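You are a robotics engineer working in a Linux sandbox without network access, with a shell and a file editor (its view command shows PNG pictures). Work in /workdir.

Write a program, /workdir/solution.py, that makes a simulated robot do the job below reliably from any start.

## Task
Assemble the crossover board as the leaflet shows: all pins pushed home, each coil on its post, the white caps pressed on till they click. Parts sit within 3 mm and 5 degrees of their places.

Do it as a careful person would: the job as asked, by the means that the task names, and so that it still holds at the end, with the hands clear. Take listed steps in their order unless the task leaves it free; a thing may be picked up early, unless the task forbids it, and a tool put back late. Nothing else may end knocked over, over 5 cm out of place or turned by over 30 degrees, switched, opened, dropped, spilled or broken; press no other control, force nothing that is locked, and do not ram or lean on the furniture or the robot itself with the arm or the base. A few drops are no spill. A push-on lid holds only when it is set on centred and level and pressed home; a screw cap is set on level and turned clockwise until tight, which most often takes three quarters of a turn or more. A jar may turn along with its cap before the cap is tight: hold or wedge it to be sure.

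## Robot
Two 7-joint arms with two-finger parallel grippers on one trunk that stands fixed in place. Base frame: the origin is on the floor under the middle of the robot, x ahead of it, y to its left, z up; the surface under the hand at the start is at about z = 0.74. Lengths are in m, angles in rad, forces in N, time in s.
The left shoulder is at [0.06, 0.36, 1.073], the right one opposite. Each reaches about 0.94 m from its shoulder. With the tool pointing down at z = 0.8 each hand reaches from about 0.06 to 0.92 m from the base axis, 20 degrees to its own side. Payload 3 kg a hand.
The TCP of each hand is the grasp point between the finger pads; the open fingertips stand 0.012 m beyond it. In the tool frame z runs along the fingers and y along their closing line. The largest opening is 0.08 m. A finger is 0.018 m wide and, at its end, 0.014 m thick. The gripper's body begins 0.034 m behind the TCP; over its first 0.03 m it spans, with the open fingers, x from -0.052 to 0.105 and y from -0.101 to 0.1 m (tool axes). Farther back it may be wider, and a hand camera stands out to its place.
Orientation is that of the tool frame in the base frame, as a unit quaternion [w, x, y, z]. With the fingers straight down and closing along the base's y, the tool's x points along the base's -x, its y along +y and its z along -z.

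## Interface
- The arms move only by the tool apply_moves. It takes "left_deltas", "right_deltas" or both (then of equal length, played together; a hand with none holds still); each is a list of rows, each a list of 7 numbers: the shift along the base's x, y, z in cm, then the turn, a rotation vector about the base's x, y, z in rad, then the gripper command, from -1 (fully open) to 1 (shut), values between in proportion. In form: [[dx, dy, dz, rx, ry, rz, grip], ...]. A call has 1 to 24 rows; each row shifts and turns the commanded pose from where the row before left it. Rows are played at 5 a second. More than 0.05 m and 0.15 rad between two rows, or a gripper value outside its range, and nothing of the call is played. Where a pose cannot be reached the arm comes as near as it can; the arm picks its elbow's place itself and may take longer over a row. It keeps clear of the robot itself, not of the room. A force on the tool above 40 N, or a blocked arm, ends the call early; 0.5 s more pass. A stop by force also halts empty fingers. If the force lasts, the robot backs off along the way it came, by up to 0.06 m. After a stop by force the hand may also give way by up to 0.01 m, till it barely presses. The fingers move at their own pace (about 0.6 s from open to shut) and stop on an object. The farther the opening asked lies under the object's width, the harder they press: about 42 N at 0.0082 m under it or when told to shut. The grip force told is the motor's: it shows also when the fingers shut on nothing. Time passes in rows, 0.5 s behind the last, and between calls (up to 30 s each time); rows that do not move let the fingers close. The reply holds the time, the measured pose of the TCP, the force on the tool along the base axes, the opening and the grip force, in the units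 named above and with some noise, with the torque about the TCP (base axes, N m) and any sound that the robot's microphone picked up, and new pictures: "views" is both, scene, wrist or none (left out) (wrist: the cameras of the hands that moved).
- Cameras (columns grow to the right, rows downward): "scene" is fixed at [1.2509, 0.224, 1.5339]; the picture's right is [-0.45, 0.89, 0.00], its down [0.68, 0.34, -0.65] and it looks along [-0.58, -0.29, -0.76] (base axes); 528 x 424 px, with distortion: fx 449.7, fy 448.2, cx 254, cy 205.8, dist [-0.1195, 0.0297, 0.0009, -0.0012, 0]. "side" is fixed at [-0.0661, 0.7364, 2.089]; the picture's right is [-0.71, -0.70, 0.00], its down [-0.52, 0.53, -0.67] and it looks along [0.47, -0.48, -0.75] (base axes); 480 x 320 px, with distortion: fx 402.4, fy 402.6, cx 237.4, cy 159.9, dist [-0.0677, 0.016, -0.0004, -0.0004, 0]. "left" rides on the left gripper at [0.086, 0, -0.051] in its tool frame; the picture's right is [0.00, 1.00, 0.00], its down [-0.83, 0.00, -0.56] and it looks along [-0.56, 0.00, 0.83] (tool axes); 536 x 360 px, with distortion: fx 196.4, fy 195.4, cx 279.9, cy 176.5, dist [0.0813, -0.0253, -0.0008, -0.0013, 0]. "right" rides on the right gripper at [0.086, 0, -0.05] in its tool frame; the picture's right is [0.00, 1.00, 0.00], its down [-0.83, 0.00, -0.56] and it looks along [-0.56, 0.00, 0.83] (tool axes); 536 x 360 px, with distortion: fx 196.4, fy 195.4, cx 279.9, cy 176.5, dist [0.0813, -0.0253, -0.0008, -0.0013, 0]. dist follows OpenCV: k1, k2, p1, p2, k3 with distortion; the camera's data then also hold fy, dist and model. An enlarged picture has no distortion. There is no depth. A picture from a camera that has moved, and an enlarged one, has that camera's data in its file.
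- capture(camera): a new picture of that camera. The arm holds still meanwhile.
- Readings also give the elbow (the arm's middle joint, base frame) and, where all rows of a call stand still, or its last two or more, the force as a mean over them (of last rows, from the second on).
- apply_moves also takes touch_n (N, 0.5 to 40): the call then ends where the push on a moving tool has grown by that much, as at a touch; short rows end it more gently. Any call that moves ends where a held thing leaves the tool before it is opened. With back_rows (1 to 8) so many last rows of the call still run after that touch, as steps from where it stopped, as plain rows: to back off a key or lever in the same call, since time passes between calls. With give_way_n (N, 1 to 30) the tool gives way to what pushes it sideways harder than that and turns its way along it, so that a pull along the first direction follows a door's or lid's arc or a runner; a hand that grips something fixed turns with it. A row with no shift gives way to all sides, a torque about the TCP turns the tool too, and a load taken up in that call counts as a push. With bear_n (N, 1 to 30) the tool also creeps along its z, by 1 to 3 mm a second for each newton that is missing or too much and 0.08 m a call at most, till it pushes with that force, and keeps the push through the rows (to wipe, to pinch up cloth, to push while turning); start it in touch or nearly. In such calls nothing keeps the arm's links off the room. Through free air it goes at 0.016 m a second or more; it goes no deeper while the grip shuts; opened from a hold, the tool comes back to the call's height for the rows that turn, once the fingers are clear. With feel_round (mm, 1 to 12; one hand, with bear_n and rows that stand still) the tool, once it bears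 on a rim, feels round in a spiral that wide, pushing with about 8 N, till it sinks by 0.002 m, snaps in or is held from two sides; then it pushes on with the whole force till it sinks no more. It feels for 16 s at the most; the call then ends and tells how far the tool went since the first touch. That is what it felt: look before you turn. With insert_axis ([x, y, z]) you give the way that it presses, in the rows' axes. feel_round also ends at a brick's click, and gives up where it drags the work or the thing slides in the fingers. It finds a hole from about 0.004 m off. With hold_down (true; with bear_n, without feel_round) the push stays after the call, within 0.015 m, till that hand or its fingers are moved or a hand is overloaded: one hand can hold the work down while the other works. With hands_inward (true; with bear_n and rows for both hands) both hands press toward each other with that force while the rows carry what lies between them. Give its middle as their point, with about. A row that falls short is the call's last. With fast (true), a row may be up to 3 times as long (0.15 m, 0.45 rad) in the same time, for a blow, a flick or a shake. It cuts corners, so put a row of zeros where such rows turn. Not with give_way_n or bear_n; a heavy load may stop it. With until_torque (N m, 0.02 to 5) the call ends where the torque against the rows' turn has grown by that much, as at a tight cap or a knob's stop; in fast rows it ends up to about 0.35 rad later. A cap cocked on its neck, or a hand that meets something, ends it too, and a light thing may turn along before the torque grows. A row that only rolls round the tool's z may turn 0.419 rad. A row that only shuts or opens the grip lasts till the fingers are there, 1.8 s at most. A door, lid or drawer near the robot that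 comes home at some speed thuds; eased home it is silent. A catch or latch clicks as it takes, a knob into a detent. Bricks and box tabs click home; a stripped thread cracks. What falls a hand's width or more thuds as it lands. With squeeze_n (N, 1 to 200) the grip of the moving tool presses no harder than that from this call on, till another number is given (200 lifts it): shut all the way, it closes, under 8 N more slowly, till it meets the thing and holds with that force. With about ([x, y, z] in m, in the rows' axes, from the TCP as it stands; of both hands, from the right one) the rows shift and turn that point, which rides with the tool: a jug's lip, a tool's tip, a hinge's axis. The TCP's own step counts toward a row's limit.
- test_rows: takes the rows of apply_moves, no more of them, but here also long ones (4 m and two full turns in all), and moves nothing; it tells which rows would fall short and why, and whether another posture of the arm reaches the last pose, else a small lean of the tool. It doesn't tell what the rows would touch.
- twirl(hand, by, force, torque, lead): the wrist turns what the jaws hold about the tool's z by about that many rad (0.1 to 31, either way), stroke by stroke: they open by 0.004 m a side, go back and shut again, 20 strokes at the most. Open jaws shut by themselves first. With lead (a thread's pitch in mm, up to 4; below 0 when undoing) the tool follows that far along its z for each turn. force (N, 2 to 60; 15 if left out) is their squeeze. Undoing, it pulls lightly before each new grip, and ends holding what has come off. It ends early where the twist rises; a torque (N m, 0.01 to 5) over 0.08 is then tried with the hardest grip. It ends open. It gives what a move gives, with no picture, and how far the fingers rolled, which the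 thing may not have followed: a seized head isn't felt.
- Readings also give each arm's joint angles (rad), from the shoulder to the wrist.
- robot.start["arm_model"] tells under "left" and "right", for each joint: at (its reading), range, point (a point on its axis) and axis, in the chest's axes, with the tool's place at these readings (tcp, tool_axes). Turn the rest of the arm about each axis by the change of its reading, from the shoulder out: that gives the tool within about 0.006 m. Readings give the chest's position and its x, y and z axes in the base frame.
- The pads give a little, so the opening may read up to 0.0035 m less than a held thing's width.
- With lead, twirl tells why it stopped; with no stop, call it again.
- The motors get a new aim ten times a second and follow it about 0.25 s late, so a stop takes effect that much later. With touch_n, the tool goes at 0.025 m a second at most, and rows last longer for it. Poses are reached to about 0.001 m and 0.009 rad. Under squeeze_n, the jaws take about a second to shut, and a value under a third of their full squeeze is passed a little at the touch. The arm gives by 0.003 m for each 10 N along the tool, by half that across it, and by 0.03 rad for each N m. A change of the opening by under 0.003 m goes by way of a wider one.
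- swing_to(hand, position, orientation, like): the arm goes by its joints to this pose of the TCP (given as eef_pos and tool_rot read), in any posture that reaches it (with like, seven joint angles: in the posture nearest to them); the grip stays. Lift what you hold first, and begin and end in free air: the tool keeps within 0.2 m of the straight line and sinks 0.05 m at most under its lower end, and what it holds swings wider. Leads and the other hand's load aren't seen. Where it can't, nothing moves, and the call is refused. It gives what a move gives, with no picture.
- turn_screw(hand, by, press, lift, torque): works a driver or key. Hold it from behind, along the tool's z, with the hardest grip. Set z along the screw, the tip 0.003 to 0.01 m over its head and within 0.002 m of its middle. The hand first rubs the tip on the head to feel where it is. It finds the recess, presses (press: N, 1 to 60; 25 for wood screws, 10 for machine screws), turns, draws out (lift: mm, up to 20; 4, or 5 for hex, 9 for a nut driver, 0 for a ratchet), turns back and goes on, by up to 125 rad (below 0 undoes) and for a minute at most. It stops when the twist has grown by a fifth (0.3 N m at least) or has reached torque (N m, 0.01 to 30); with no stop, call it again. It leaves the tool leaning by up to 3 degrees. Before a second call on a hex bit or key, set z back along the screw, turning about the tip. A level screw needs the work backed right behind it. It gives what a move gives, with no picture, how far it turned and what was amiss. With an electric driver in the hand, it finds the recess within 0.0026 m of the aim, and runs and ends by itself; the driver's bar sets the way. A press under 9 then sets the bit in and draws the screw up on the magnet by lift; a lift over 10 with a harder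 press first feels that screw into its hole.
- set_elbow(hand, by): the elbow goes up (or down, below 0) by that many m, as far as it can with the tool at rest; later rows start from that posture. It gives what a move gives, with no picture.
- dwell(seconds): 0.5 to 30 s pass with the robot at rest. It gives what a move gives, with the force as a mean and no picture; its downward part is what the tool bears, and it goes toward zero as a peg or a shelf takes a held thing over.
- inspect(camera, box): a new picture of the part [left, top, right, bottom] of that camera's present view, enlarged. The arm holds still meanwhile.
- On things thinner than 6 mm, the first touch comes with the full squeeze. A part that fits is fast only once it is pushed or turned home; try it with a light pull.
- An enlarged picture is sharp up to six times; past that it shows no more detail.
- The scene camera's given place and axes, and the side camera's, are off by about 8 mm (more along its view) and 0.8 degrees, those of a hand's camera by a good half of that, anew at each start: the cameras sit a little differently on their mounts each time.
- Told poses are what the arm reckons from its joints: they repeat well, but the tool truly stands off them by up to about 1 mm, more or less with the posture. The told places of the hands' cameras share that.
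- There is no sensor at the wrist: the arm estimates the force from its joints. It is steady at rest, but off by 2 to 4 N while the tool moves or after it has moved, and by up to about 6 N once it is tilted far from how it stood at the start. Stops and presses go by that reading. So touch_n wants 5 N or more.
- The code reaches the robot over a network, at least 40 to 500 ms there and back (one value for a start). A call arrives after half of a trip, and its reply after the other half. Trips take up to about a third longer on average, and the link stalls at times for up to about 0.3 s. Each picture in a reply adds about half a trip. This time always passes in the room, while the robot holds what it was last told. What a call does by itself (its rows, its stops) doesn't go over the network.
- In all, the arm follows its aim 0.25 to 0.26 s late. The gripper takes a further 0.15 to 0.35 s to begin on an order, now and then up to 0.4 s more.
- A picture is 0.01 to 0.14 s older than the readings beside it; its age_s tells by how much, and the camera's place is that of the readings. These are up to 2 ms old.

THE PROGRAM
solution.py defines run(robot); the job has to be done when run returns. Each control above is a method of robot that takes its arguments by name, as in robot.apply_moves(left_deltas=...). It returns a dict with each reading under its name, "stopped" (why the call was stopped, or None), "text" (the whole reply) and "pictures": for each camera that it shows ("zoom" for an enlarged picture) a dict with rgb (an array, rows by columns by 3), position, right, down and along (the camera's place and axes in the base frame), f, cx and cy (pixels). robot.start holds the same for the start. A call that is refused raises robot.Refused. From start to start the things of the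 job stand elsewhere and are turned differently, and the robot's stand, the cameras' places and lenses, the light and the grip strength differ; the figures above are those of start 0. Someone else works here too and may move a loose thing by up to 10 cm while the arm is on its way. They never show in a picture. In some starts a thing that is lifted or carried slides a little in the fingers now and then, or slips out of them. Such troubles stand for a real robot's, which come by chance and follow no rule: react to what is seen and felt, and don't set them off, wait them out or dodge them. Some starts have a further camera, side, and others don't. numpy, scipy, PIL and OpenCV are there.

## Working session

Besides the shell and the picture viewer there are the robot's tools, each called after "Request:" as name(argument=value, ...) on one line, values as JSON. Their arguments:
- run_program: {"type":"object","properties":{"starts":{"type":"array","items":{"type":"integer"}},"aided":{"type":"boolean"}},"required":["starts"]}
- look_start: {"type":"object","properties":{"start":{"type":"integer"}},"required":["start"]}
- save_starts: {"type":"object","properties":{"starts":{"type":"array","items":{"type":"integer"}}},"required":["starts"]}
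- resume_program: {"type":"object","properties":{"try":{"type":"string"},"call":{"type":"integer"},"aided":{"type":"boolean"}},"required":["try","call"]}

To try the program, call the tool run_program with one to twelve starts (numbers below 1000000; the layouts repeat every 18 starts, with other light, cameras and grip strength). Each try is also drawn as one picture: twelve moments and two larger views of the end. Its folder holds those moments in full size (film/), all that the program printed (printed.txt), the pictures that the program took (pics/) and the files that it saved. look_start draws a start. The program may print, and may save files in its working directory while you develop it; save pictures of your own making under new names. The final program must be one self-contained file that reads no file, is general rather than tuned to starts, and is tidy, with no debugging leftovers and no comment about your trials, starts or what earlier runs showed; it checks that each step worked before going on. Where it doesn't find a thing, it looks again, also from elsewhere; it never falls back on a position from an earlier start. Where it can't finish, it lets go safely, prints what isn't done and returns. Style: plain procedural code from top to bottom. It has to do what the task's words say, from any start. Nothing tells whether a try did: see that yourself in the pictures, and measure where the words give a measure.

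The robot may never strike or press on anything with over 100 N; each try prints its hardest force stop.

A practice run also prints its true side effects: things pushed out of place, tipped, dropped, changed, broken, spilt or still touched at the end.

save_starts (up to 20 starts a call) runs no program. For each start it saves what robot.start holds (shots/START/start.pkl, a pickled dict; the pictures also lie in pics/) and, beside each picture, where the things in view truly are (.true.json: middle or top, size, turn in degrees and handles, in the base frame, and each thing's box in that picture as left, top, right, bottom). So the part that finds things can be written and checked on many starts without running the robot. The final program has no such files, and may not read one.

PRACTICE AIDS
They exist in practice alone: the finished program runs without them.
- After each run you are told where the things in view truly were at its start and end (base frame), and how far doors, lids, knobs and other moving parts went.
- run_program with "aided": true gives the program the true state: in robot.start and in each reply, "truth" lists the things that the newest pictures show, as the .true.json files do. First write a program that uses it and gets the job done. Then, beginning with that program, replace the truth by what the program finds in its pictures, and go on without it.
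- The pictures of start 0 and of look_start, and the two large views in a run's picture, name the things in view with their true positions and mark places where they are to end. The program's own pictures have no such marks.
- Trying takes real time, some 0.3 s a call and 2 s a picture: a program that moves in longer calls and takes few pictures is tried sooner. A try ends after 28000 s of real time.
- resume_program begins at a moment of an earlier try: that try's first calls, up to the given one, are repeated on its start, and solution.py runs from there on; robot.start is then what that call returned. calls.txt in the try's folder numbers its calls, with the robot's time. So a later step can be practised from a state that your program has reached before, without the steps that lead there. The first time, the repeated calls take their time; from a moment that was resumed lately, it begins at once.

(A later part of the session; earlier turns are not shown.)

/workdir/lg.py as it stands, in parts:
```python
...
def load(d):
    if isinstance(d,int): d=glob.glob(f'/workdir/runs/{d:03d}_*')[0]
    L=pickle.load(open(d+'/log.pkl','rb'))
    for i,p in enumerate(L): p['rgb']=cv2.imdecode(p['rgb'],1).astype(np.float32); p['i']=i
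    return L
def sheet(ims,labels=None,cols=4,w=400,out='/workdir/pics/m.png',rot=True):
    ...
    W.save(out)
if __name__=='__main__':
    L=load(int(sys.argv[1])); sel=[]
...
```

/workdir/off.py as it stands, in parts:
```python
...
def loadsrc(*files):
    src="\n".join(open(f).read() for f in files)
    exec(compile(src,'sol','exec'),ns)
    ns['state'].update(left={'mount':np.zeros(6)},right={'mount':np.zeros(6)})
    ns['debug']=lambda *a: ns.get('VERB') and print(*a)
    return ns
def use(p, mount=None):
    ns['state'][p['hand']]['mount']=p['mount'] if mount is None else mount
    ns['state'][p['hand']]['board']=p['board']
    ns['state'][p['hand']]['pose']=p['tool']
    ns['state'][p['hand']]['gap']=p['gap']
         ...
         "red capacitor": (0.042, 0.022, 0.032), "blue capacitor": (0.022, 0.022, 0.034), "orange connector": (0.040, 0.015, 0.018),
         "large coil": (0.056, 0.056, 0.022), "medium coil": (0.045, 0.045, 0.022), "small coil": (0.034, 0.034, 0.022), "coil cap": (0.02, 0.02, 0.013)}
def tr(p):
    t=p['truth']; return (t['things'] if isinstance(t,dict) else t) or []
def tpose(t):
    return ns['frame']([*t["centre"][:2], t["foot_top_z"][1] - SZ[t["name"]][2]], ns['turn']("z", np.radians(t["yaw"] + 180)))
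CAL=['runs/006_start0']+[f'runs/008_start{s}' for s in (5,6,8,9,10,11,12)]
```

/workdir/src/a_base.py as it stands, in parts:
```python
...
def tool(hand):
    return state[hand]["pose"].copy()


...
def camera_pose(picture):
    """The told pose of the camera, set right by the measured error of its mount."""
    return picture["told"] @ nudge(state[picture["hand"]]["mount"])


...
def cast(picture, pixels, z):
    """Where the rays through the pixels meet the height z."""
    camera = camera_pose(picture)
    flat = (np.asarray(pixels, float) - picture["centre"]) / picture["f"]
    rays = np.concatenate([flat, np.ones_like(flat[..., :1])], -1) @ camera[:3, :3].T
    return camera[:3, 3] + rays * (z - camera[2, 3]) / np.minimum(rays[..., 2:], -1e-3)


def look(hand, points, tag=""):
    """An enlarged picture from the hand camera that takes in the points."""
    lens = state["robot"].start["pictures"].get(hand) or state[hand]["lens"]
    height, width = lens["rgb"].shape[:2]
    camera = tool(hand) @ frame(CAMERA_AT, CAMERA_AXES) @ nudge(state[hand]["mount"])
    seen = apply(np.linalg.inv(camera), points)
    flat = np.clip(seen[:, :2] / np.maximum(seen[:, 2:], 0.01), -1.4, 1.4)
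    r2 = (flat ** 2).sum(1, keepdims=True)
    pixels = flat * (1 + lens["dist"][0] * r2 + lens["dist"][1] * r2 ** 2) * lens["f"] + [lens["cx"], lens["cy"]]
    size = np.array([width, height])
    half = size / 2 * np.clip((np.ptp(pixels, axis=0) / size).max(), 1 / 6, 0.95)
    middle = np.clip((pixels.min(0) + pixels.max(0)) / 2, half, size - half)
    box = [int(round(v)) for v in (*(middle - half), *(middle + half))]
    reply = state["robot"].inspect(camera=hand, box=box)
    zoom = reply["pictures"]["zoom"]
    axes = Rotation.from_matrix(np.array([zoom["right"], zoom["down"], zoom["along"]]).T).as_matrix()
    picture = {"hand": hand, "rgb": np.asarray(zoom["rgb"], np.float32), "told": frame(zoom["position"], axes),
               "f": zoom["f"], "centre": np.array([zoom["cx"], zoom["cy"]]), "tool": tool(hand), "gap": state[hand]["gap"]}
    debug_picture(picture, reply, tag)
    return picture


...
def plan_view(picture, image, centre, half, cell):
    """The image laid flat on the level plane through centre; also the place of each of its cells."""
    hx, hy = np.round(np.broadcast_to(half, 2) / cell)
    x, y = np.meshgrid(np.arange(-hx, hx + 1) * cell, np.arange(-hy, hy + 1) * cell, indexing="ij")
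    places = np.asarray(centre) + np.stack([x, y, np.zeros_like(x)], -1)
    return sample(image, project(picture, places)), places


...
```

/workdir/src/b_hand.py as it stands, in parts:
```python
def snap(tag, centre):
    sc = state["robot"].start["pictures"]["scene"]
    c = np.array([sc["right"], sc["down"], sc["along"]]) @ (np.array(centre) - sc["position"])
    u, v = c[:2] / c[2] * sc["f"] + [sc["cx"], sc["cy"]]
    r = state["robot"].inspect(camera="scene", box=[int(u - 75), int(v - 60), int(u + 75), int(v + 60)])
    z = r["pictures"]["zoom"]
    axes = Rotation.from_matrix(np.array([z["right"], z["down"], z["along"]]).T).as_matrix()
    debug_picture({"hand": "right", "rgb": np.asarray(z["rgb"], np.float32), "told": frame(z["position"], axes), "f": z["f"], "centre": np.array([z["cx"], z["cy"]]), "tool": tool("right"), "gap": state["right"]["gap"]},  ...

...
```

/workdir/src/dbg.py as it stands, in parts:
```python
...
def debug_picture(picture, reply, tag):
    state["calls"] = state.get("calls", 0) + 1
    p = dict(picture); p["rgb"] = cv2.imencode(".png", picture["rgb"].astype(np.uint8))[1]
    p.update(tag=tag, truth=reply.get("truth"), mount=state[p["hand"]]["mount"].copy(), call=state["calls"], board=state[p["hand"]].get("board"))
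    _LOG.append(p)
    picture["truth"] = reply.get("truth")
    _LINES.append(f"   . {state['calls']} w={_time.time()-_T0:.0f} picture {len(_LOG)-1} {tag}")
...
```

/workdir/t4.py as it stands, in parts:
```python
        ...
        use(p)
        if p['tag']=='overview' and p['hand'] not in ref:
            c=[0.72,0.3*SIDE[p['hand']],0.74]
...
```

View /workdir/pics/m.png

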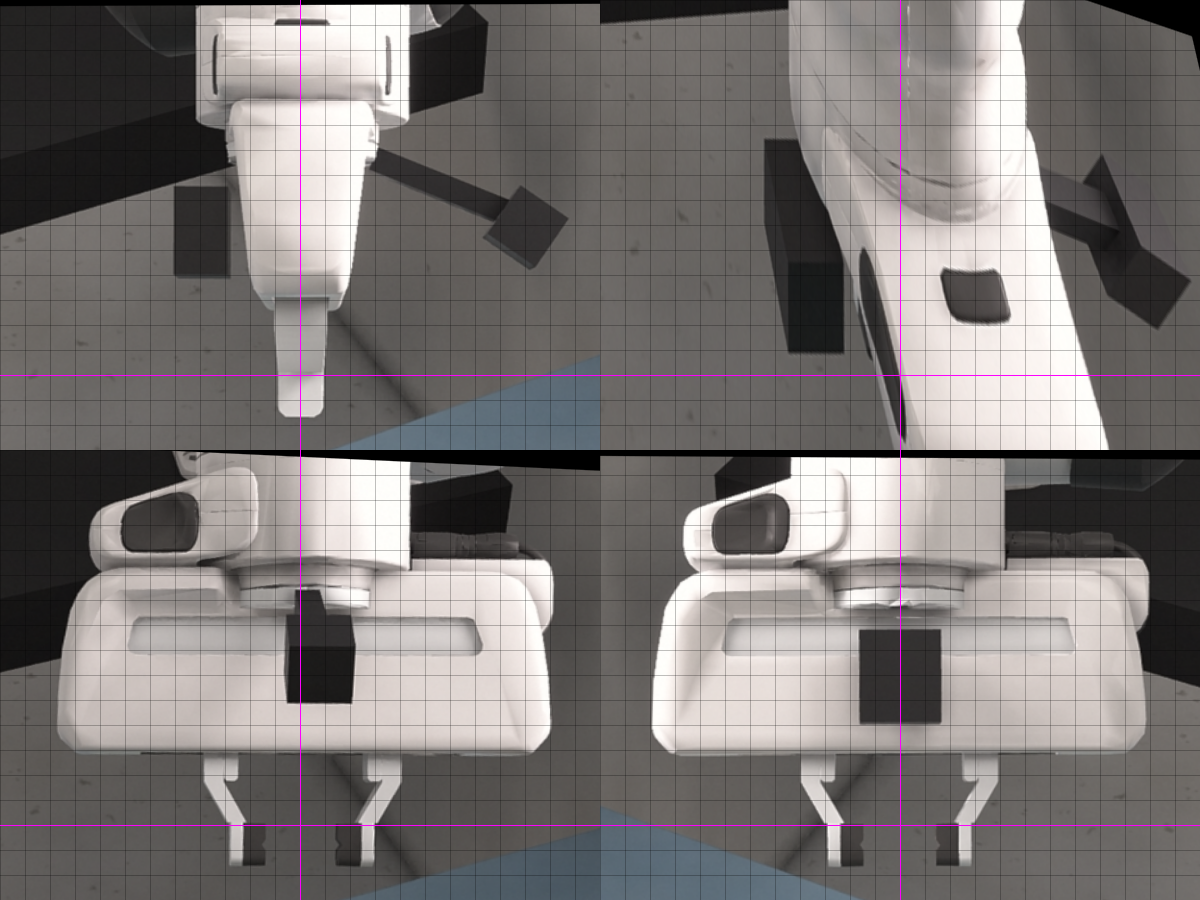

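```bash
cd /workdir && mkdir -p new && cat > new/a_head.py <<'E'
"""Assemble the crossover board: resistors, capacitors and connector, then the coils, then their caps.

Each hand camera is first calibrated on the board's holes. Every part is then found in the pictures,
gripped in a way that is within reach and clear of everything else, checked in the fingers, and pressed
home by touch. A part that is moved, slides or falls is looked for again and, if need be, stood up.
Lengths are in m, angles in rad and forces in N; a pose is a 4 x 4 matrix in the base frame.
"""
import cv2
import numpy as np
from scipy.optimize import least_squares
from scipy.spatial.transform import Rotation

# ---------------------------------------------------------------- the robot

SIDE = {"left": 1, "right": -1}
SHOULDER = {"left": np.array([0.06, 0.36, 1.073]), "right": np.array([0.06, -0.36, 1.073])}
ARM = 0.708                                   # shoulder to wrist, a little short of stretched
OPEN = 0.08
UP = np.array([0.0, 0.0, 1.0])
DOWN = np.diag([-1.0, 1.0, -1.0])             # fingers down, closing along y, camera toward the robot
CAMERA_AT = np.array([0.0862, 0.0, -0.0508])  # the hand camera in the tool frame
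CAMERA_AXES = np.array([[0.0, -0.8269, -0.5623], [1.0, 0.0, 0.0], [0.0, -0.5623, 0.8269]])
# The hand as boxes (x, y and z ranges in the tool frame); a finger's y counts from its pad.
FINGER = [((-0.009, 0.009), (0.0, 0.014), (-0.006, 0.012)), ((-0.010, 0.010), (0.010, 0.020), (-0.016, -0.008)),
          ((-0.010, 0.010), (0.014, 0.027), (-0.034, -0.016))]
PALM = [((-0.019, 0.019), (-0.101, 0.101), (-0.060, -0.034)), ((-0.028, 0.028), (-0.101, 0.101), (-0.105, -0.070)),
        ((-0.050, -0.028), (-0.017, 0.017), (-0.079, -0.043)), ((0.078, 0.093), (-0.014, 0.014), (-0.060, -0.047)),
        ((0.093, 0.107), (-0.014, 0.014), (-0.075, -0.063))]

# ---------------------------------------------------------------- the parts
# A part's frame has its origin under the middle of its body, x along its row of pins and z up.

SIZE = {"white resistor": (0.040, 0.011, 0.016), "green resistor": (0.040, 0.011, 0.016),
        "yellow capacitor": (0.031, 0.015, 0.025), "red capacitor": (0.042, 0.022, 0.032),
        "blue capacitor": (0.022, 0.022, 0.034), "orange connector": (0.040, 0.015, 0.018),
        "large coil": (0.056, 0.056, 0.022), "medium coil": (0.045, 0.045, 0.022), "small coil": (0.034, 0.034, 0.022),
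        "cap": (0.020, 0.020, 0.013), "kitting block": (0.150, 0.200, 0.016), "post": (0.008, 0.008, 0.030)}
PITCH = {"white resistor": 0.0320, "green resistor": 0.0320, "yellow capacitor": 0.0239,
         "red capacitor": 0.0373, "blue capacitor": 0.0100, "orange connector": 0.0299}
PIN = 0.007
COILS = ("medium coil", "small coil", "large coil")
GROOVES = (-0.075, -0.025, 0.025, 0.075)      # they run along the kitting block's x
# Ranges of hue (degrees) and saturation, and the least brightness, once the table looks like TABLE_RGB.
TABLE_RGB = np.array([110.0, 140.0, 165.0])
WHITE, COPPER = ((-60, 300), (0.0, 0.19), 60), ((8, 29), (0.42, 1.0), 25)
COLOUR = {"white resistor": WHITE, "cap": WHITE, "post": WHITE, **dict.fromkeys(COILS, COPPER),
          "green resistor": ((115, 160), (0.33, 1.0), 35), "yellow capacitor": ((39, 70), (0.56, 1.0), 55),
          "red capacitor": ((-15, 11), (0.50, 1.0), 35), "blue capacitor": ((213, 250), (0.47, 1.0), 35),
          "orange connector": ((12, 31), (0.60, 1.0), 75), "kitting block": ((26, 42), (0.22, 0.60), 55)}

# ---------------------------------------------------------------- the board, as the leaflet shows it
# The board's frame has its origin in the middle of the top face, x toward the posts and y toward C1.

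TABLE = 0.74
BOARD_RISE = 0.0135                           # the top face above the table
HOLDER = (0.101, 0.146)                       # half the length and width of what the board lies in
SLOTS = {"R1": ("white resistor", -0.0076, 0.0893), "R2": ("green resistor", -0.0076, -0.0008),
         "R3": ("white resistor", -0.0076, -0.0906), "C2": ("yellow capacitor", -0.0535, 0.0451),
         "C4": ("yellow capacitor", -0.0535, -0.0418), "J1": ("orange connector", -0.0535, -0.0967),
         "C3": ("blue capacitor", -0.0535, 0.0021), "C1": ("red capacitor", -0.0535, 0.0971)}
POSTS = {"medium coil": (0.0470, -0.0906), "small coil": (0.0470, -0.0008), "large coil": (0.0470, 0.0893)}
HOLES = np.array([[x, y + side * PITCH[kind] / 2, 0.0] for kind, x, y in SLOTS.values() for side in (-1, 1)])
STEPS = {**{name: (kind, (x, y, 0.0)) for name, (kind, x, y) in SLOTS.items()},   # in the leaflet's order
         **{coil: (coil, (x, y, 0.0)) for coil, (x, y) in POSTS.items()},
         **{"cap on the " + coil: ("cap", (x, y, SIZE[coil][2])) for coil, (x, y) in POSTS.items()}}

state = {}


class Failed(Exception):
    """A step could not be done."""


# ---------------------------------------------------------------- geometry

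def turn(axis, angle):
    return Rotation.from_euler(axis, angle).as_matrix()


def rotvec(matrix):
    return Rotation.from_matrix(matrix).as_rotvec()


def frame(position, axes=np.eye(3)):
    pose = np.eye(4)
    pose[:3, :3], pose[:3, 3] = axes, position
    return pose


def nudge(step):
    """The pose for a shift step[:3] and a rotation vector step[3:6]."""
    return frame(step[:3], cv2.Rodrigues(np.array(step[3:6], float))[0])


def apply(pose, points):
    return np.asarray(points, float) @ pose[:3, :3].T + pose[:3, 3]


def raised(pose, by):
    return frame(pose[:3, 3] + by * UP, pose[:3, :3])


def at_height(pose, z):
    return raised(pose, z - pose[2, 3])


def heading(pose):
    return np.arctan2(pose[1, 0], pose[0, 0])


def tilt(pose):
    return np.arccos(np.clip(pose[2, 2], -1, 1))


def apart(a, b):
    """The level distance between two points."""
    return np.hypot(a[0] - b[0], a[1] - b[1])


def around(point, half, up=0.0):
    """The corners of a box that stands on the point."""
    hx, hy = np.broadcast_to(half, 2)
    return np.asarray(point) + np.array([[x, y, z] for x in (-hx, hx) for y in (-hy, hy) for z in (0, up)])


def is_round(kind):
    return SIZE[kind][0] == SIZE[kind][1]


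def corners(kind):
    """Points whose hull is the part's body, with its rounded edges."""
    length, width, height = SIZE[kind]
    if is_round(kind):
        bevel = {"cap": 0.0013, "blue capacitor": 0.001, "post": 0.001}.get(kind, 0.0002)
        angles = np.linspace(0, 2 * np.pi, 36, endpoint=False)
        rings = [(width / 2, 0.0), (width / 2, height - bevel), (width / 2 - bevel, height)]
        return np.vstack([np.c_[r * np.cos(angles), r * np.sin(angles), np.full(36, z)] for r, z in rings])
    bevel = 0.0006 if kind in PITCH else 0.0001
    return np.vstack([around([0, 0, dz], (length / 2 - dx, width / 2 - dy), height - 2 * dz)
                      for dx, dy, dz in bevel * (1 - np.eye(3))])


def pins(kind):
    """The tips of the part's pins."""
    return np.array([[side * PITCH[kind] / 2, 0, -PIN] for side in (-1, 1) if kind in PITCH]).reshape(-1, 3)


def middle(kind, pose):
    return apply(pose, [0, 0, SIZE[kind][2] / 2])


def lowest(kind, pose):
    return apply(pose, np.vstack([corners(kind), pins(kind)]))[:, 2].min()


def hand_axes(yaw, lean=0.0, roll=0.0):
    """Fingers down, the camera looking toward yaw; lean swings the fingertips that way, roll to its left."""
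    return turn("z", yaw) @ turn("y", -lean) @ turn("x", roll) @ DOWN


def bearing(hand, points):
    way = np.asarray(points)[..., :2] - SHOULDER[hand][:2]
    return np.arctan2(way[..., 1], way[..., 0])


def twist(hand, poses):
    """How far the wrist is turned inward, toward the other hand, at these poses."""
    yaw = np.arctan2(-poses[..., 0, 1], poses[..., 1, 1])
    return (SIDE[hand] * (bearing(hand, poses[..., :3, 3]) - yaw) + 2.35) % (2 * np.pi) - 2.35


def reaches(hand, poses, arm=ARM):
    """Whether the arm is long enough for these poses."""
    axis = poses[..., :3, 2]
    way = poses[..., :3, 3] - 0.207 * axis - SHOULDER[hand]
    along = (way * axis).sum(-1)
    return np.hypot(along, np.linalg.norm(way - along[..., None] * axis, axis=-1) - 0.088) <= arm

E
cat > new/c_see.py <<'E'

# ---------------------------------------------------------------- pictures

def camera_pose(picture):
    """The told pose of the camera, set right by the measured error of its mount."""
    return picture["told"] @ nudge(state[picture["hand"]]["mount"])


def project(picture, points, camera=None):
    camera = camera_pose(picture) if camera is None else camera
    seen = (np.asarray(points) - camera[:3, 3]) @ camera[:3, :3]
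    return seen[..., :2] / np.maximum(seen[..., 2:], 1e-3) * picture["f"] + picture["centre"]


def cast(picture, pixels, z):
    """Where the rays through the pixels meet the height z."""
    camera = camera_pose(picture)
    flat = (np.asarray(pixels, float) - picture["centre"]) / picture["f"]
    rays = np.concatenate([flat, np.ones_like(flat[..., :1])], -1) @ camera[:3, :3].T
    return camera[:3, 3] + rays * (z - camera[2, 3]) / np.minimum(rays[..., 2:], -1e-3)


def pixel_size(picture, point):
    camera = camera_pose(picture)
    return max((point - camera[:3, 3]) @ camera[:3, 2], 0.01) / picture["f"]


def sample(image, pixels):
    pixels = pixels.astype(np.float32)
    return cv2.remap(image, pixels[..., 0], pixels[..., 1], cv2.INTER_LINEAR, borderMode=cv2.BORDER_REPLICATE)


def plan_view(picture, image, centre, half, cell):
    """The image laid flat on the level plane through centre; also the place of each of its cells."""
    hx, hy = np.round(np.broadcast_to(half, 2) / cell)
    x, y = np.meshgrid(np.arange(-hx, hx + 1) * cell, np.arange(-hy, hy + 1) * cell, indexing="ij")
    places = np.asarray(centre) + np.stack([x, y, np.zeros_like(x)], -1)
    return sample(image, project(picture, places)), places


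def look(hand, points, tag=""):
    """An enlarged picture from the hand camera that takes in the points."""
    lens = state[hand]["lens"]
    size = np.array(lens["rgb"].shape[1::-1])
    camera = tool(hand) @ frame(CAMERA_AT, CAMERA_AXES) @ nudge(state[hand]["mount"])
    flat = np.clip(project({"f": 1.0, "centre": 0.0}, points, camera), -1.4, 1.4)
    r2 = (flat ** 2).sum(1, keepdims=True)
    pixels = flat * (1 + lens["dist"][0] * r2 + lens["dist"][1] * r2 ** 2) * lens["f"] + [lens["cx"], lens["cy"]]
    half = size / 2 * np.clip((np.ptp(pixels, axis=0) / size).max(), 1 / 6, 0.98)
    centre = np.clip((pixels.min(0) + pixels.max(0)) / 2, half, size - half)
    reply = state["robot"].inspect(camera=hand, box=[int(round(v)) for v in (*(centre - half), *(centre + half))])
    zoom = reply["pictures"]["zoom"]
    axes = Rotation.from_matrix(np.array([zoom["right"], zoom["down"], zoom["along"]]).T).as_matrix()
    picture = {"hand": hand, "rgb": np.asarray(zoom["rgb"], np.float32), "told": frame(zoom["position"], axes),
               "f": zoom["f"], "centre": np.array([zoom["cx"], zoom["cy"]])}
    debug_picture(picture, reply, tag)
    return picture


def balance_colours(picture):
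    """Learn the camera's colour cast from the table, the commonest colour in a wide picture."""
    pixels = picture["rgb"].reshape(-1, 3) + 1
    tint = np.log(pixels[:, [0, 2]] / pixels[:, 1:2])
    counts, reds, blues = np.histogram2d(*tint.T, bins=30, range=[(-0.6, 0.0), (0.0, 0.6)])
    i, j = np.unravel_index(cv2.blur(counts, (3, 3)).argmax(), counts.shape)
    table = np.abs(tint - [reds[i] + 0.01, blues[j] + 0.01]).max(1) < 0.05
    state[picture["hand"]]["gain"] = (TABLE_RGB / np.median(pixels[table], axis=0)).astype(np.float32)


def colour_mask(picture, kind):
    """1 where the picture has the colour of this kind of thing."""
    if "hsv" not in picture:
        smooth = cv2.GaussianBlur(picture["rgb"], (0, 0), 0.8) * state[picture["hand"]]["gain"]
        picture["hsv"] = cv2.split(cv2.cvtColor(smooth, cv2.COLOR_RGB2HSV))
    hue, saturation, value = picture["hsv"]
    (first, last), (palest, richest), darkest = COLOUR[kind]
    return (((hue - first) % 360 <= last - first) & (saturation >= palest) & (saturation <= richest)
            & (value > darkest)).astype(np.uint8)


def tones(picture):
    """The picture as two tints and a weakened brightness, so that shadows count for little."""
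    if "tones" not in picture:
        logs = np.log(cv2.GaussianBlur(picture["rgb"], (0, 0), 0.8) + 15)
        picture["tones"] = logs @ np.float32([[0.71, 0.41, 0.15], [0.0, -0.82, 0.15], [-0.71, 0.41, 0.15]])
    return picture["tones"]


# ---------------------------------------------------------------- fitting a part's shape to pictures

STANDING = np.array([0.05, 0.05, 0.0, 0.0, 0.0, 1.0])   # how far a pose may shift and turn in a fit
ANYHOW = np.array([0.05, 0.05, 0.05, 1.0, 1.0, 1.0])
ALL_WAYS = np.array([[np.cos(a), np.sin(a)] for a in np.linspace(0, 2 * np.pi, 32, endpoint=False)])


def moved(kind, pose, step):
    """The pose shifted by step[:3] and turned about the part's middle by step[3:], along the base's axes."""
    centre = middle(kind, pose)
    return frame(centre) @ nudge(step) @ frame(-centre) @ pose


def adjust(kind, pose, freedom, misses):
    """The pose nearby that makes misses(pose), in pixels, smallest; and the misses that remain."""
    free = np.diag(freedom)[freedom > 0]
    fit = least_squares(lambda x: np.r_[misses(moved(kind, pose, x @ free)), x], np.zeros(len(free)),
                        loss="soft_l1", x_scale="jac", max_nfev=20, ftol=1e-4)
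    return moved(kind, pose, fit.x @ free), fit.fun[:-len(free)]


def blobs(picture, kind):
    """The patches of the kind's colour that lie wholly in the picture, each as its convex outline."""
    mask = cv2.morphologyEx(colour_mask(picture, kind), cv2.MORPH_OPEN, np.ones((3, 3), np.uint8))
    mask = cv2.morphologyEx(mask, cv2.MORPH_CLOSE, np.ones((3, 3), np.uint8))
    found = [cv2.convexHull(c)[:, 0] for c in cv2.findContours(mask, cv2.RETR_EXTERNAL, cv2.CHAIN_APPROX_SIMPLE)[0]]
    limit = np.array(mask.shape[::-1]) - 1
    return [blob for blob in found if cv2.contourArea(blob) > 30 and blob.min() > 0 and (blob < limit).all()]


def blob_middle(blob):
    return (blob.min(0) + blob.max(0)) / 2


def fit_blobs(kind, pose, views, freedom):
    """Fit the part's silhouette to a blob in each (picture, blob); returns the pose and the mean miss in m."""
    body = corners(kind)
    seen = [(picture, camera_pose(picture), (blob @ ALL_WAYS.T).max(0) + 0.5) for picture, blob in views]
    pose, misses = adjust(kind, pose, freedom, lambda trial: np.concatenate(
        [(project(picture, apply(trial, body), camera) @ ALL_WAYS.T).max(0) - extent for picture, camera, extent in seen]))
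    return pose, np.abs(misses).mean() * pixel_size(views[0][0], pose[:3, 3])


def rim(picture, kind, pose, count=90):
    """Points of the part along its silhouette, with their pixels and outward normals."""
    body = corners(kind)
    flat = project(picture, apply(pose, body))
    order = cv2.convexHull(flat.astype(np.float32), returnPoints=False)[:, 0]
    order = np.r_[order, order[0]]
    sides = np.diff(flat[order], axis=0)
    ends = np.r_[0, np.cumsum(np.linalg.norm(sides, axis=1))]
    at = (np.arange(count) + 0.5) / count * ends[-1]
    points = np.c_[tuple(np.interp(at, ends, body[order, k]) for k in range(3))]
    along = sides[np.searchsorted(ends, at) - 1]
    return points, project(picture, apply(pose, points)), along[:, ::-1] * [1, -1] / np.linalg.norm(along, axis=1, keepdims=True)


def edge_strength(picture, mask, pixels, normals, reach):
    """How much each place within reach pixels along the normals looks like the edge of the masked thing."""
    line = pixels[:, None] + np.arange(-reach - 3, reach + 4)[:, None] * normals[:, None]
    shade, own = sample(tones(picture), line), sample(mask, line)
    step = np.linalg.norm(shade[:, 4:-2] - shade[:, 2:-4], axis=2)
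    return step / (step + 0.15) * (0.25 + 0.75 * own[:, :-6]) * (1 - 0.6 * own[:, 6:])


def fit_edges(kind, pose, pictures, freedom, reach=0.002):
    """Draw the part's silhouette onto the edges in the pictures; returns the pose and the share of it on edges."""
    start, masks = pose, [colour_mask(picture, kind).astype(np.float32) for picture in pictures]
    for shrink in (1, 0.5, 0.25):
        marks = []
        for picture, mask in zip(pictures, masks):
            span = max(int(reach * shrink / pixel_size(picture, pose[:3, 3])), 3)
            points, pixels, normals = rim(picture, kind, pose)
            offsets = np.arange(-span, span + 1)
            strength = edge_strength(picture, mask, pixels, normals, span)
            peak = offsets[(strength * np.exp(-0.3 * (offsets / span) ** 2)).argmax(1)]
            weights = strength ** 3 * (np.abs(offsets - peak[:, None]) <= 1) + 1e-9
            targets = (pixels * normals).sum(1) + weights @ offsets / weights.sum(1)
            good = strength.max(1) > 0.12
            marks.append((picture, camera_pose(picture), points[good], normals[good], targets[good]))
        pose, misses = adjust(kind, start, freedom, lambda trial: np.concatenate(
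            [(project(picture, apply(trial, points), camera) * normals).sum(1) - targets
             for picture, camera, points, normals, targets in marks]))
    slack = max(1.2, 0.0005 / pixel_size(pictures[0], pose[:3, 3]))
    return pose, (np.abs(misses) < slack).sum() / (len(pixels) * len(pictures))

E
cat > t7.py <<'E'
from off import *
import time
globals().update(loadsrc('new/a_head.py','new/c_see.py'))
def draw(p,kind,pose,im=None,col=(255,0,255)):
    im=p['rgb'].copy() if im is None else im
    for x in rim(p,kind,pose)[1]: cv2.circle(im,(int(round(x[0])),int(round(x[1]))),1,col,-1)
    return im
if __name__=='__main__':
  R={};ims=[];lab=[]
  for d in CAL:
    L=lg.load(d)
    for h in SIDE:
        o=[p for p in L if p['tag']=='overview' and p['hand']==h]
        if o: balance_colours(o[0])
    for p in L:
        if not p['tag'].startswith('near'): continue
        use(p); name=p['tag'][5:]; kind=name.replace('coil cap','cap')
        c=cast(p,np.array([268,178]),0.76)
        t=min([t for t in tr(p) if t['name']==name] or [None],key=lambda t:t and apart(t['centre'],c))
        if t is None or apart(t['centre'],c)>0.02 or t['centre'][2]>0.775: continue
        T=tpose(t); P=moved(kind,T,np.r_[np.random.randn(2)*0.003,0,0,0,np.random.randn()*0.05])
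        t0=time.time()
        bs=blobs(p,kind); m=project(p,middle(kind,P))
        bs=[b for b in bs if cv2.pointPolygonTest(b,tuple(m),False)>0]
        if not bs: print('noblob',d,p['i'],name); ims.append(colour_mask(p,kind)[...,None]*p['rgb']); lab.append(name); continue
        A,miss=fit_blobs(kind,P,[(p,bs[0])],STANDING)
        B,q=fit_edges(kind,A,[p],STANDING)
        t1=time.time()-t0
        e=lambda X:np.r_[(p['tool'][:3,:3].T@(X-T)[:3,3])[:2]*1000,np.degrees((heading(X)-heading(T)+np.pi)%(2*np.pi)-np.pi)*(not is_round(kind))]
        R.setdefault(kind,[]).append(np.r_[e(A),miss*1000,e(B),q,t1])
        if q<0.8 or miss>0.0005: ims.append(draw(p,kind,B,draw(p,kind,A,None,(0,255,255))));lab.append(f"{d[-7:]} {p['i']} {miss*1000:.2f} {q:.2f}")
  np.set_printoptions(precision=2,suppress=True,linewidth=200)
  for k,v in R.items():
    v=np.array(v); print(f"{k:17s}",len(v),'mean',v.mean(0),'\n                     std ',v.std(0),'minq',v[:,7].min().round(2),'maxmiss',v[:,3].max().round(2))
  print(len(ims)); ims and lg.sheet(ims[:12],lab,4,470)
E
python3 t7.py
```

```text
noblob runs/006_start0 22 green resistor
noblob runs/006_start0 28 white resistor
noblob runs/006_start0 40 yellow capacitor
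white resistor    7 mean [-0.18 -0.12  0.21  0.21  0.09 -0.09  0.19  1.    0.02] 
                     std  [0.51 0.48 0.51 0.04 0.5  0.47 0.52 0.   0.  ] minq 0.99 maxmiss 0.27
yellow capacitor  7 mean [ 0.29 -0.03  0.22  0.46  0.26  0.02  0.26  0.98  0.02] 
                     std  [0.62 0.43 0.45 0.07 0.64 0.42 0.48 0.02 0.  ] minq 0.93 maxmiss 0.57
orange connector  7 mean [0.68 0.09 0.12 0.22 0.51 0.08 0.16 1.   0.02] 
                     std  [0.66 0.3  0.5  0.06 0.67 0.3  0.46 0.   0.  ] minq 1.0 maxmiss 0.3
blue capacitor    7 mean [-5.21 -0.51  0.    2.64 -4.49 -0.98  0.    0.48  0.03] 
                     std  [1.74 0.89 0.   0.2  3.14 1.12 0.   0.21 0.  ] minq 0.31 maxmiss 2.99
red capacitor     7 mean [-0.34 -0.23  0.17  0.59  0.03 -0.25 -0.24  0.86  0.02] 
                     std  [0.42 0.53 0.59 0.09 0.39 0.51 0.71 0.16 0.  ] minq 0.58 maxmiss 0.74
medium coil       2 mean [-0.33 -0.48  0.    0.2  -0.12 -0.46  0.    0.94  0.03] 
                     std  [0.39 0.79 0.   0.06 0.45 0.75 0.   0.01 0.  ] minq 0.93 maxmiss 0.26
small coil        8 mean [-0.68 -0.06  0.    0.14 -0.53 -0.05  0.    0.88  0.03] 
                     std  [1.02 0.81 0.   0.04 1.02 0.82 0.   0.01 0.01] minq 0.86 maxmiss 0.2
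large coil        7 mean [-0.75  0.21  0.    0.17 -0.52  0.21  0.    0.96  0.03] 
                     std  [0.83 0.73 0.   0.04 0.83 0.74 0.   0.01 0.  ] minq 0.94 maxmiss 0.21
cap               17 mean [-0.46 -0.14  0.    0.17 -0.21 -0.12  0.    0.97  0.03] 
                     std  [0.97 0.87 0.   0.3  0.69 0.86 0.   0.12 0.  ] minq 0.49 maxmiss 1.36
green resistor    6 mean [-0.41  0.05  0.27  0.51 -0.02  0.01  0.2   0.98  0.02] 
                     std  [0.65 0.61 0.74 0.05 0.66 0.6  0.55 0.01 0.  ] minq 0.97 maxmiss 0.58
21
```

View /workdir/pics/m.png

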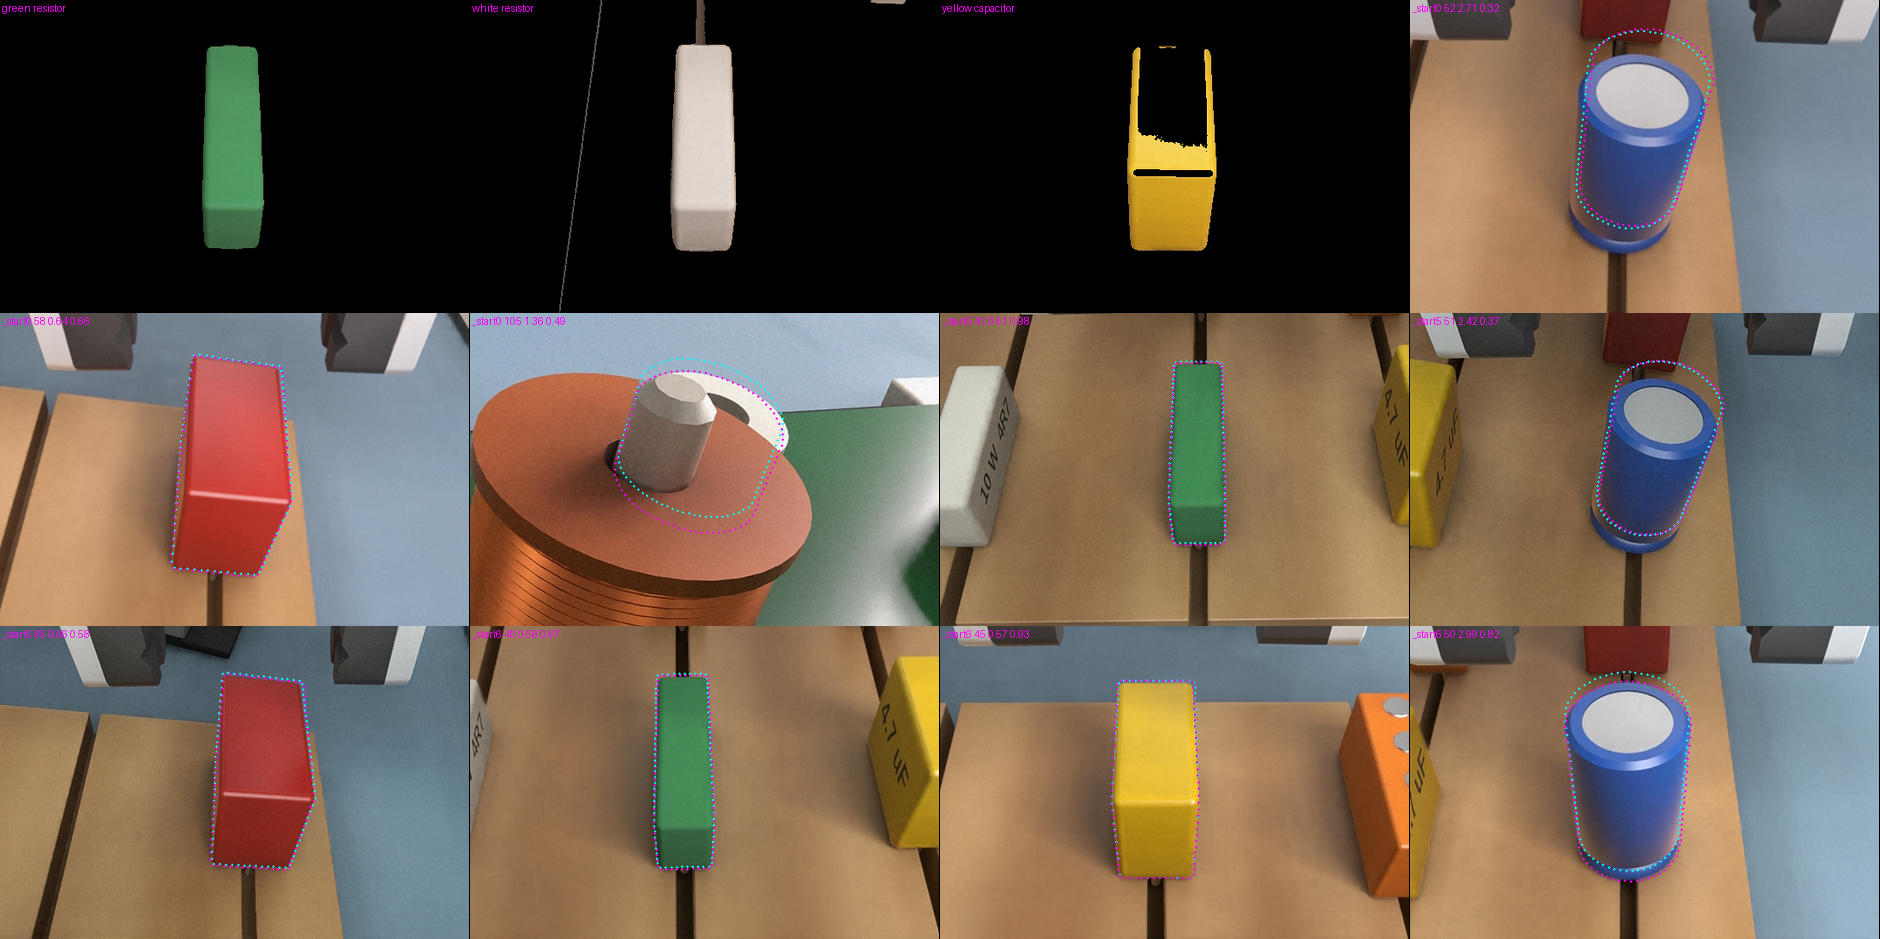

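```bash
cd /workdir && python3 - <<'E'
import re
s=open('new/a_head.py').read()
s=s.replace('WHITE, COPPER = ((-60, 300), (0.0, 0.19), 60)','WHITE, COPPER = ((-60, 300), (0.0, 0.19), 90)')
s=s.replace('((39, 70), (0.56, 1.0), 55)','((41, 72), (0.38, 1.0), 55)').replace('((-15, 11), (0.50, 1.0), 35)','((-15, 11), (0.36, 1.0), 35)').replace('((213, 250), (0.47, 1.0), 35)','((215, 260), (0.42, 1.0), 35)').replace('((26, 42), (0.22, 0.60), 55)','((26, 41), (0.22, 0.60), 55)')
open('new/a_head.py','w').write(s)
s=open('new/c_see.py').read()
s=s.replace('''def fit_edges(kind''','''def best_shift(kind, pose, picture, shifts):
    """The pose, shifted by that one of the shifts that lays its silhouette best on edges."""
    points, _, normals = rim(picture, kind, pose)
    pixels = project(picture, apply(pose, points) + shifts[:, None]).reshape(-1, 2)
    mask = colour_mask(picture, kind).astype(np.float32)
    strength = edge_strength(picture, mask, pixels, np.tile(normals, (len(shifts), 1)), 1).max(1)
    return frame(shifts[strength.reshape(len(shifts), -1).mean(1).argmax()]) @ pose


def fit_standing(kind, pose, picture, radius):
    """Fit an upright part that stands within radius of the pose."""
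    steps = np.linspace(-radius, radius, 17)
    pose = best_shift(kind, pose, picture, np.array([[x, y, 0] for x in steps for y in steps]))
    return fit_edges(kind, pose, [picture], STANDING)


def fit_edges(kind''')
open('new/c_see.py','w').write(s)
E
cat > t8.py <<'E'
from t7 import *
R={};ims=[];lab=[];D={}
for d in CAL:
    L=lg.load(d)
    for h in SIDE:
        o=[p for p in L if p['tag']=='overview' and p['hand']==h]
        if o: balance_colours(o[0])
    for p in L:
        if not p['tag'].startswith('near'): continue
        use(p); name=p['tag'][5:]; kind=name.replace('coil cap','cap')
        c=cast(p,np.array([268,178]),0.76)
        t=min([t for t in tr(p) if t['name']==name] or [None],key=lambda t:t and apart(t['centre'],c))
        if t is None or apart(t['centre'],c)>0.02 or t['centre'][2]>0.775 or (kind=='cap' and t['centre'][2]>0.75): continue
        T=tpose(t); T[2,3]+=p['board'][2,3]-0.7533; P=moved(kind,T,np.r_[np.random.uniform(-.004,.004,2),0,0,0,np.random.randn()*0.04])
        t0=time.time()
        B,q=fit_standing(kind,P,p,0.006)
        t1=time.time()-t0
        e=lambda X:np.r_[(p['tool'][:3,:3].T@(X-T)[:3,3])[:2]*1000,np.degrees((heading(X)-heading(T)+np.pi)%(2*np.pi)-np.pi)*(not is_round(kind))]
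        # signed edge offsets by side of the picture
        pts,px,n=rim(p,kind,B); st=edge_strength(p,colour_mask(p,kind).astype(np.float32),px,n,7); o=(st.argmax(1)-7)*pixel_size(p,B[:3,3])*1000
        R.setdefault(kind,[]).append(np.r_[e(B),q,t1,np.median(o[np.abs(n[:,0])>0.9]),np.median(o[np.abs(n[:,1])>0.9])])
        if q<0.8: ims.append(draw(p,kind,B));lab.append(f"{d[-7:]} {p['i']} {q:.2f}")
np.set_printoptions(precision=2,suppress=True,linewidth=200)
for k,v in R.items():
    v=np.array(v); print(f"{k:17s}",len(v),'mean',v.mean(0),' std ',v.std(0),'minq',v[:,3].min().round(2))
print(len(ims)); ims and lg.sheet(ims[:8],lab,4,470)
E
python3 t8.py
```

```text
white resistor    8 mean [ 0.27 -0.09  0.18  1.    0.04  0.   -0.21]  std  [0.6  0.44 0.48 0.   0.   0.   0.06] minq 0.99
green resistor    7 mean [ 0.1  -0.06  0.24  0.99  0.03 -0.17 -0.19]  std  [0.64 0.59 0.54 0.01 0.01 0.07 0.01] minq 0.97
yellow capacitor  8 mean [ 0.35 -0.01  0.24  0.99  0.03 -0.21 -0.33]  std  [0.6  0.4  0.46 0.01 0.   0.06 0.09] minq 0.98
orange connector  7 mean [ 0.59  0.08  0.15  1.    0.03 -0.17  0.  ]  std  [0.69 0.3  0.45 0.   0.   0.07 0.  ] minq 1.0
blue capacitor    7 mean [-0.05 -0.05  0.    0.79  0.03 -0.1  -0.17]  std  [0.77 0.42 0.   0.03 0.01 0.12 0.07] minq 0.74
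red capacitor     7 mean [ 0.11 -0.22 -0.21  0.89  0.03 -0.35 -0.31]  std  [0.35 0.48 0.73 0.15 0.01 0.18 0.12] minq 0.66
medium coil       2 mean [-0.28 -0.46  0.    0.95  0.04  0.    0.  ]  std  [0.09 0.76 0.   0.01 0.   0.   0.  ] minq 0.94
small coil        8 mean [-0.79 -0.06  0.    0.88  0.03 -0.2   0.02]  std  [0.88 0.8  0.   0.02 0.   0.06 0.06] minq 0.86
large coil        7 mean [-0.73  0.22  0.    0.97  0.03  0.    0.05]  std  [0.73 0.72 0.   0.01 0.01 0.   0.09] minq 0.94
cap               16 mean [-0.42 -0.16  0.    0.99  0.03  0.13 -0.14]  std  [0.63 0.88 0.   0.02 0.   0.04 0.01] minq 0.93
5
```

```bash
cd /workdir && python3 - <<'E'
s=open('new/a_head.py').read()
a=s.index('SIZE = {'); b=s.index('PITCH = {')
s=s[:a]+'''SIZE = {"white resistor": (0.0398, 0.0108, 0.0158), "green resistor": (0.0398, 0.0108, 0.0158),
        "yellow capacitor": (0.0306, 0.0147, 0.0248), "red capacitor": (0.0415, 0.0215, 0.0318),
        "blue capacitor": (0.0218, 0.0218, 0.0338), "orange connector": (0.0400, 0.0148, 0.0180),
        "large coil": (0.0560, 0.0560, 0.0220), "medium coil": (0.0450, 0.0450, 0.0220),
        "small coil": (0.0337, 0.0337, 0.0220), "cap": (0.0200, 0.0200, 0.0128),
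        "kitting block": (0.150, 0.200, 0.016), "post": (0.008, 0.008, 0.030)}
'''+s[b:]
open('new/a_head.py','w').write(s)
s=open('new/c_see.py').read()
s=s.replace('''STANDING = np.array([0.05, 0.05, 0.0, 0.0, 0.0, 1.0])   # how far a pose may shift and turn in a fit
ANYHOW = np.array([0.05, 0.05, 0.05, 1.0, 1.0, 1.0])
''','''# The ways in which a fit may shift and turn a pose, one a row; a whole row costs as much as a pixel's miss.
ANYHOW = np.diag([0.05, 0.05, 0.05, 1.0, 1.0, 1.0])
STANDING = ANYHOW[[0, 1, 5]]
''')
s=s.replace('''    free = np.diag(freedom)[freedom > 0]
    fit = least_squares(lambda x: np.r_[misses(moved(kind, pose, x @ free)), x], np.zeros(len(free)),
                        loss="soft_l1", x_scale="jac", max_nfev=20, ftol=1e-4)
    return moved(kind, pose, fit.x @ free), fit.fun[:-len(free)]''','''    fit = least_squares(lambda x: np.r_[misses(moved(kind, pose, x @ freedom)), x], np.zeros(len(freedom)),
                        loss="soft_l1", x_scale="jac", max_nfev=20, ftol=1e-4)
    return moved(kind, pose, fit.x @ freedom), fit.fun[:-len(freedom)]''')
open('new/c_see.py','w').write(s)
E
cat > t9.py <<'E'
from t7 import *
R={};ims=[];lab=[]
for d in CAL:
    L=lg.load(d)
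    for h in SIDE:
        o=[p for p in L if p['tag']=='overview' and p['hand']==h]
        if o: balance_colours(o[0])
    for p in L:
        tag,_,name=p['tag'].partition(' '); kind=name.replace('coil cap','cap'); use(p)
        if tag in('near','pre'):
            c=cast(p,np.array([268,178]),0.76) if tag=='near' else p['tool'][:3,3]
            t=min([t for t in tr(p) if t['name']==name] or [None],key=lambda t:t and apart(t['centre'],c))
            if t is None: continue
            T=tpose(t); T[2,3]+=p['board'][2,3]-0.7533
            if tag=='near': N,q=fit_standing(kind,T,p,0.004); held=None
            else:
                held=np.linalg.inv(p['tool'])@N; held[1,3]=0
                r=rotvec(turn('z',0)@ (p['tool'][:3,:3].T@N[:3,:3]).T@np.eye(3))
                z=held[:3,2].copy(); z[1]=0; z/=np.linalg.norm(z); y=np.array([0,np.sign(held[1,1]) or 1,0.]); held[:3,:3]=np.c_[np.cross(y,z),y,z]
        if tag in('lift','hover','low','again') and held is not None and p['gap']>0.005:
            P=p['tool']@held; X,Y=p['tool'][:3,0],p['tool'][:3,1]
            t=min([t for t in tr(p) if t['name']==name] or [None],key=lambda t:t and np.linalg.norm(t['centre']-P[:3,3]))
            t0=time.time()
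            A=best_shift(kind,P,p,-UP*np.arange(-0.002,SIZE[kind][2]+0.001,0.0005)[:,None])
            fr=np.array([[*(X*0.0003),0,0,0],[*(Y*0.0002),0,0,0],[0,0,0.01,0,0,0],[0,0,0,*(Y*0.004)]])
            B,q=fit_edges(kind,A,[p],fr,0.0015); t1=time.time()-t0
            dd=(B-P)[:3,3]*1000; xl=np.cross(Y,-UP)*-1
            e=np.r_[dd@xl,dd@Y,dd[2],np.degrees(rotvec(B[:3,:3]@P[:3,:3].T)@Y),q,t1, (B-tpose(t))[2,3]*1000 if t else 0]
            R.setdefault(kind,[]).append(e)
            if q<0.6 or abs(e[6])>1.5 or abs(dd[2])>2 or abs(e[0])>1: ims.append(draw(p,kind,B));lab.append(f"{d[-7:]} {p['i']} {e.round(1)}")
np.set_printoptions(precision=2,suppress=True,linewidth=200)
for k,v in R.items():
    v=np.array(v); print(f"{k:17s}",len(v),'median',np.median(v,0),' std ',v.std(0),'minq',v[:,4].min().round(2))
print(len(ims)); ims and lg.sheet(ims[:20],lab,5,380)
E
python3 t9.py
```

```text
white resistor    16 median [-0.12 -0.21  0.64  0.16  0.84  0.02  0.37]  std  [0.42 0.72 0.41 0.19 0.05 0.   0.47] minq 0.78
green resistor    14 median [ 0.23  0.05  0.05  0.02  0.98  0.02 -0.04]  std  [1.34 0.63 1.17 0.15 0.12 0.   1.41] minq 0.53
yellow capacitor  16 median [-0.19 -0.06  0.23  0.04  1.    0.02  0.11]  std  [0.34 0.7  0.22 0.08 0.02 0.   0.36] minq 0.93
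orange connector  15 median [-0.38 -0.21 -0.08 -0.06  0.97  0.02  0.03]  std  [0.99 0.59 2.32 0.09 0.19 0.   2.41] minq 0.38
blue capacitor    16 median [ 0.18 -0.5  -0.03 -0.01  0.88  0.02  0.07]  std  [0.38 0.63 4.98 0.06 0.05 0.   0.5 ] minq 0.8
red capacitor     16 median [-0.41 -0.1   0.45  0.02  0.98  0.02  0.26]  std  [0.45 0.77 7.82 0.17 0.11 0.   0.72] minq 0.58
medium coil       3 median [-0.26 -0.47  0.23 -0.24  0.86  0.02 -0.13]  std  [0.33 0.69 0.17 0.06 0.03 0.   0.35] minq 0.8
small coil        16 median [ 0.03  0.28  0.39 -0.28  0.85  0.02 -0.2 ]  std  [0.38 0.76 0.44 0.29 0.04 0.   0.56] minq 0.77
large coil        16 median [-0.03  0.44  0.08 -0.33  0.83  0.02 -0.37]  std  [0.67 0.81 0.49 0.49 0.07 0.   0.43] minq 0.62
cap               34 median [ 0.26  0.31 -0.04 -0.    0.71  0.02 -0.56]  std  [0.49 0.76 0.61 0.16 0.17 0.   2.17] minq 0.02
29
```

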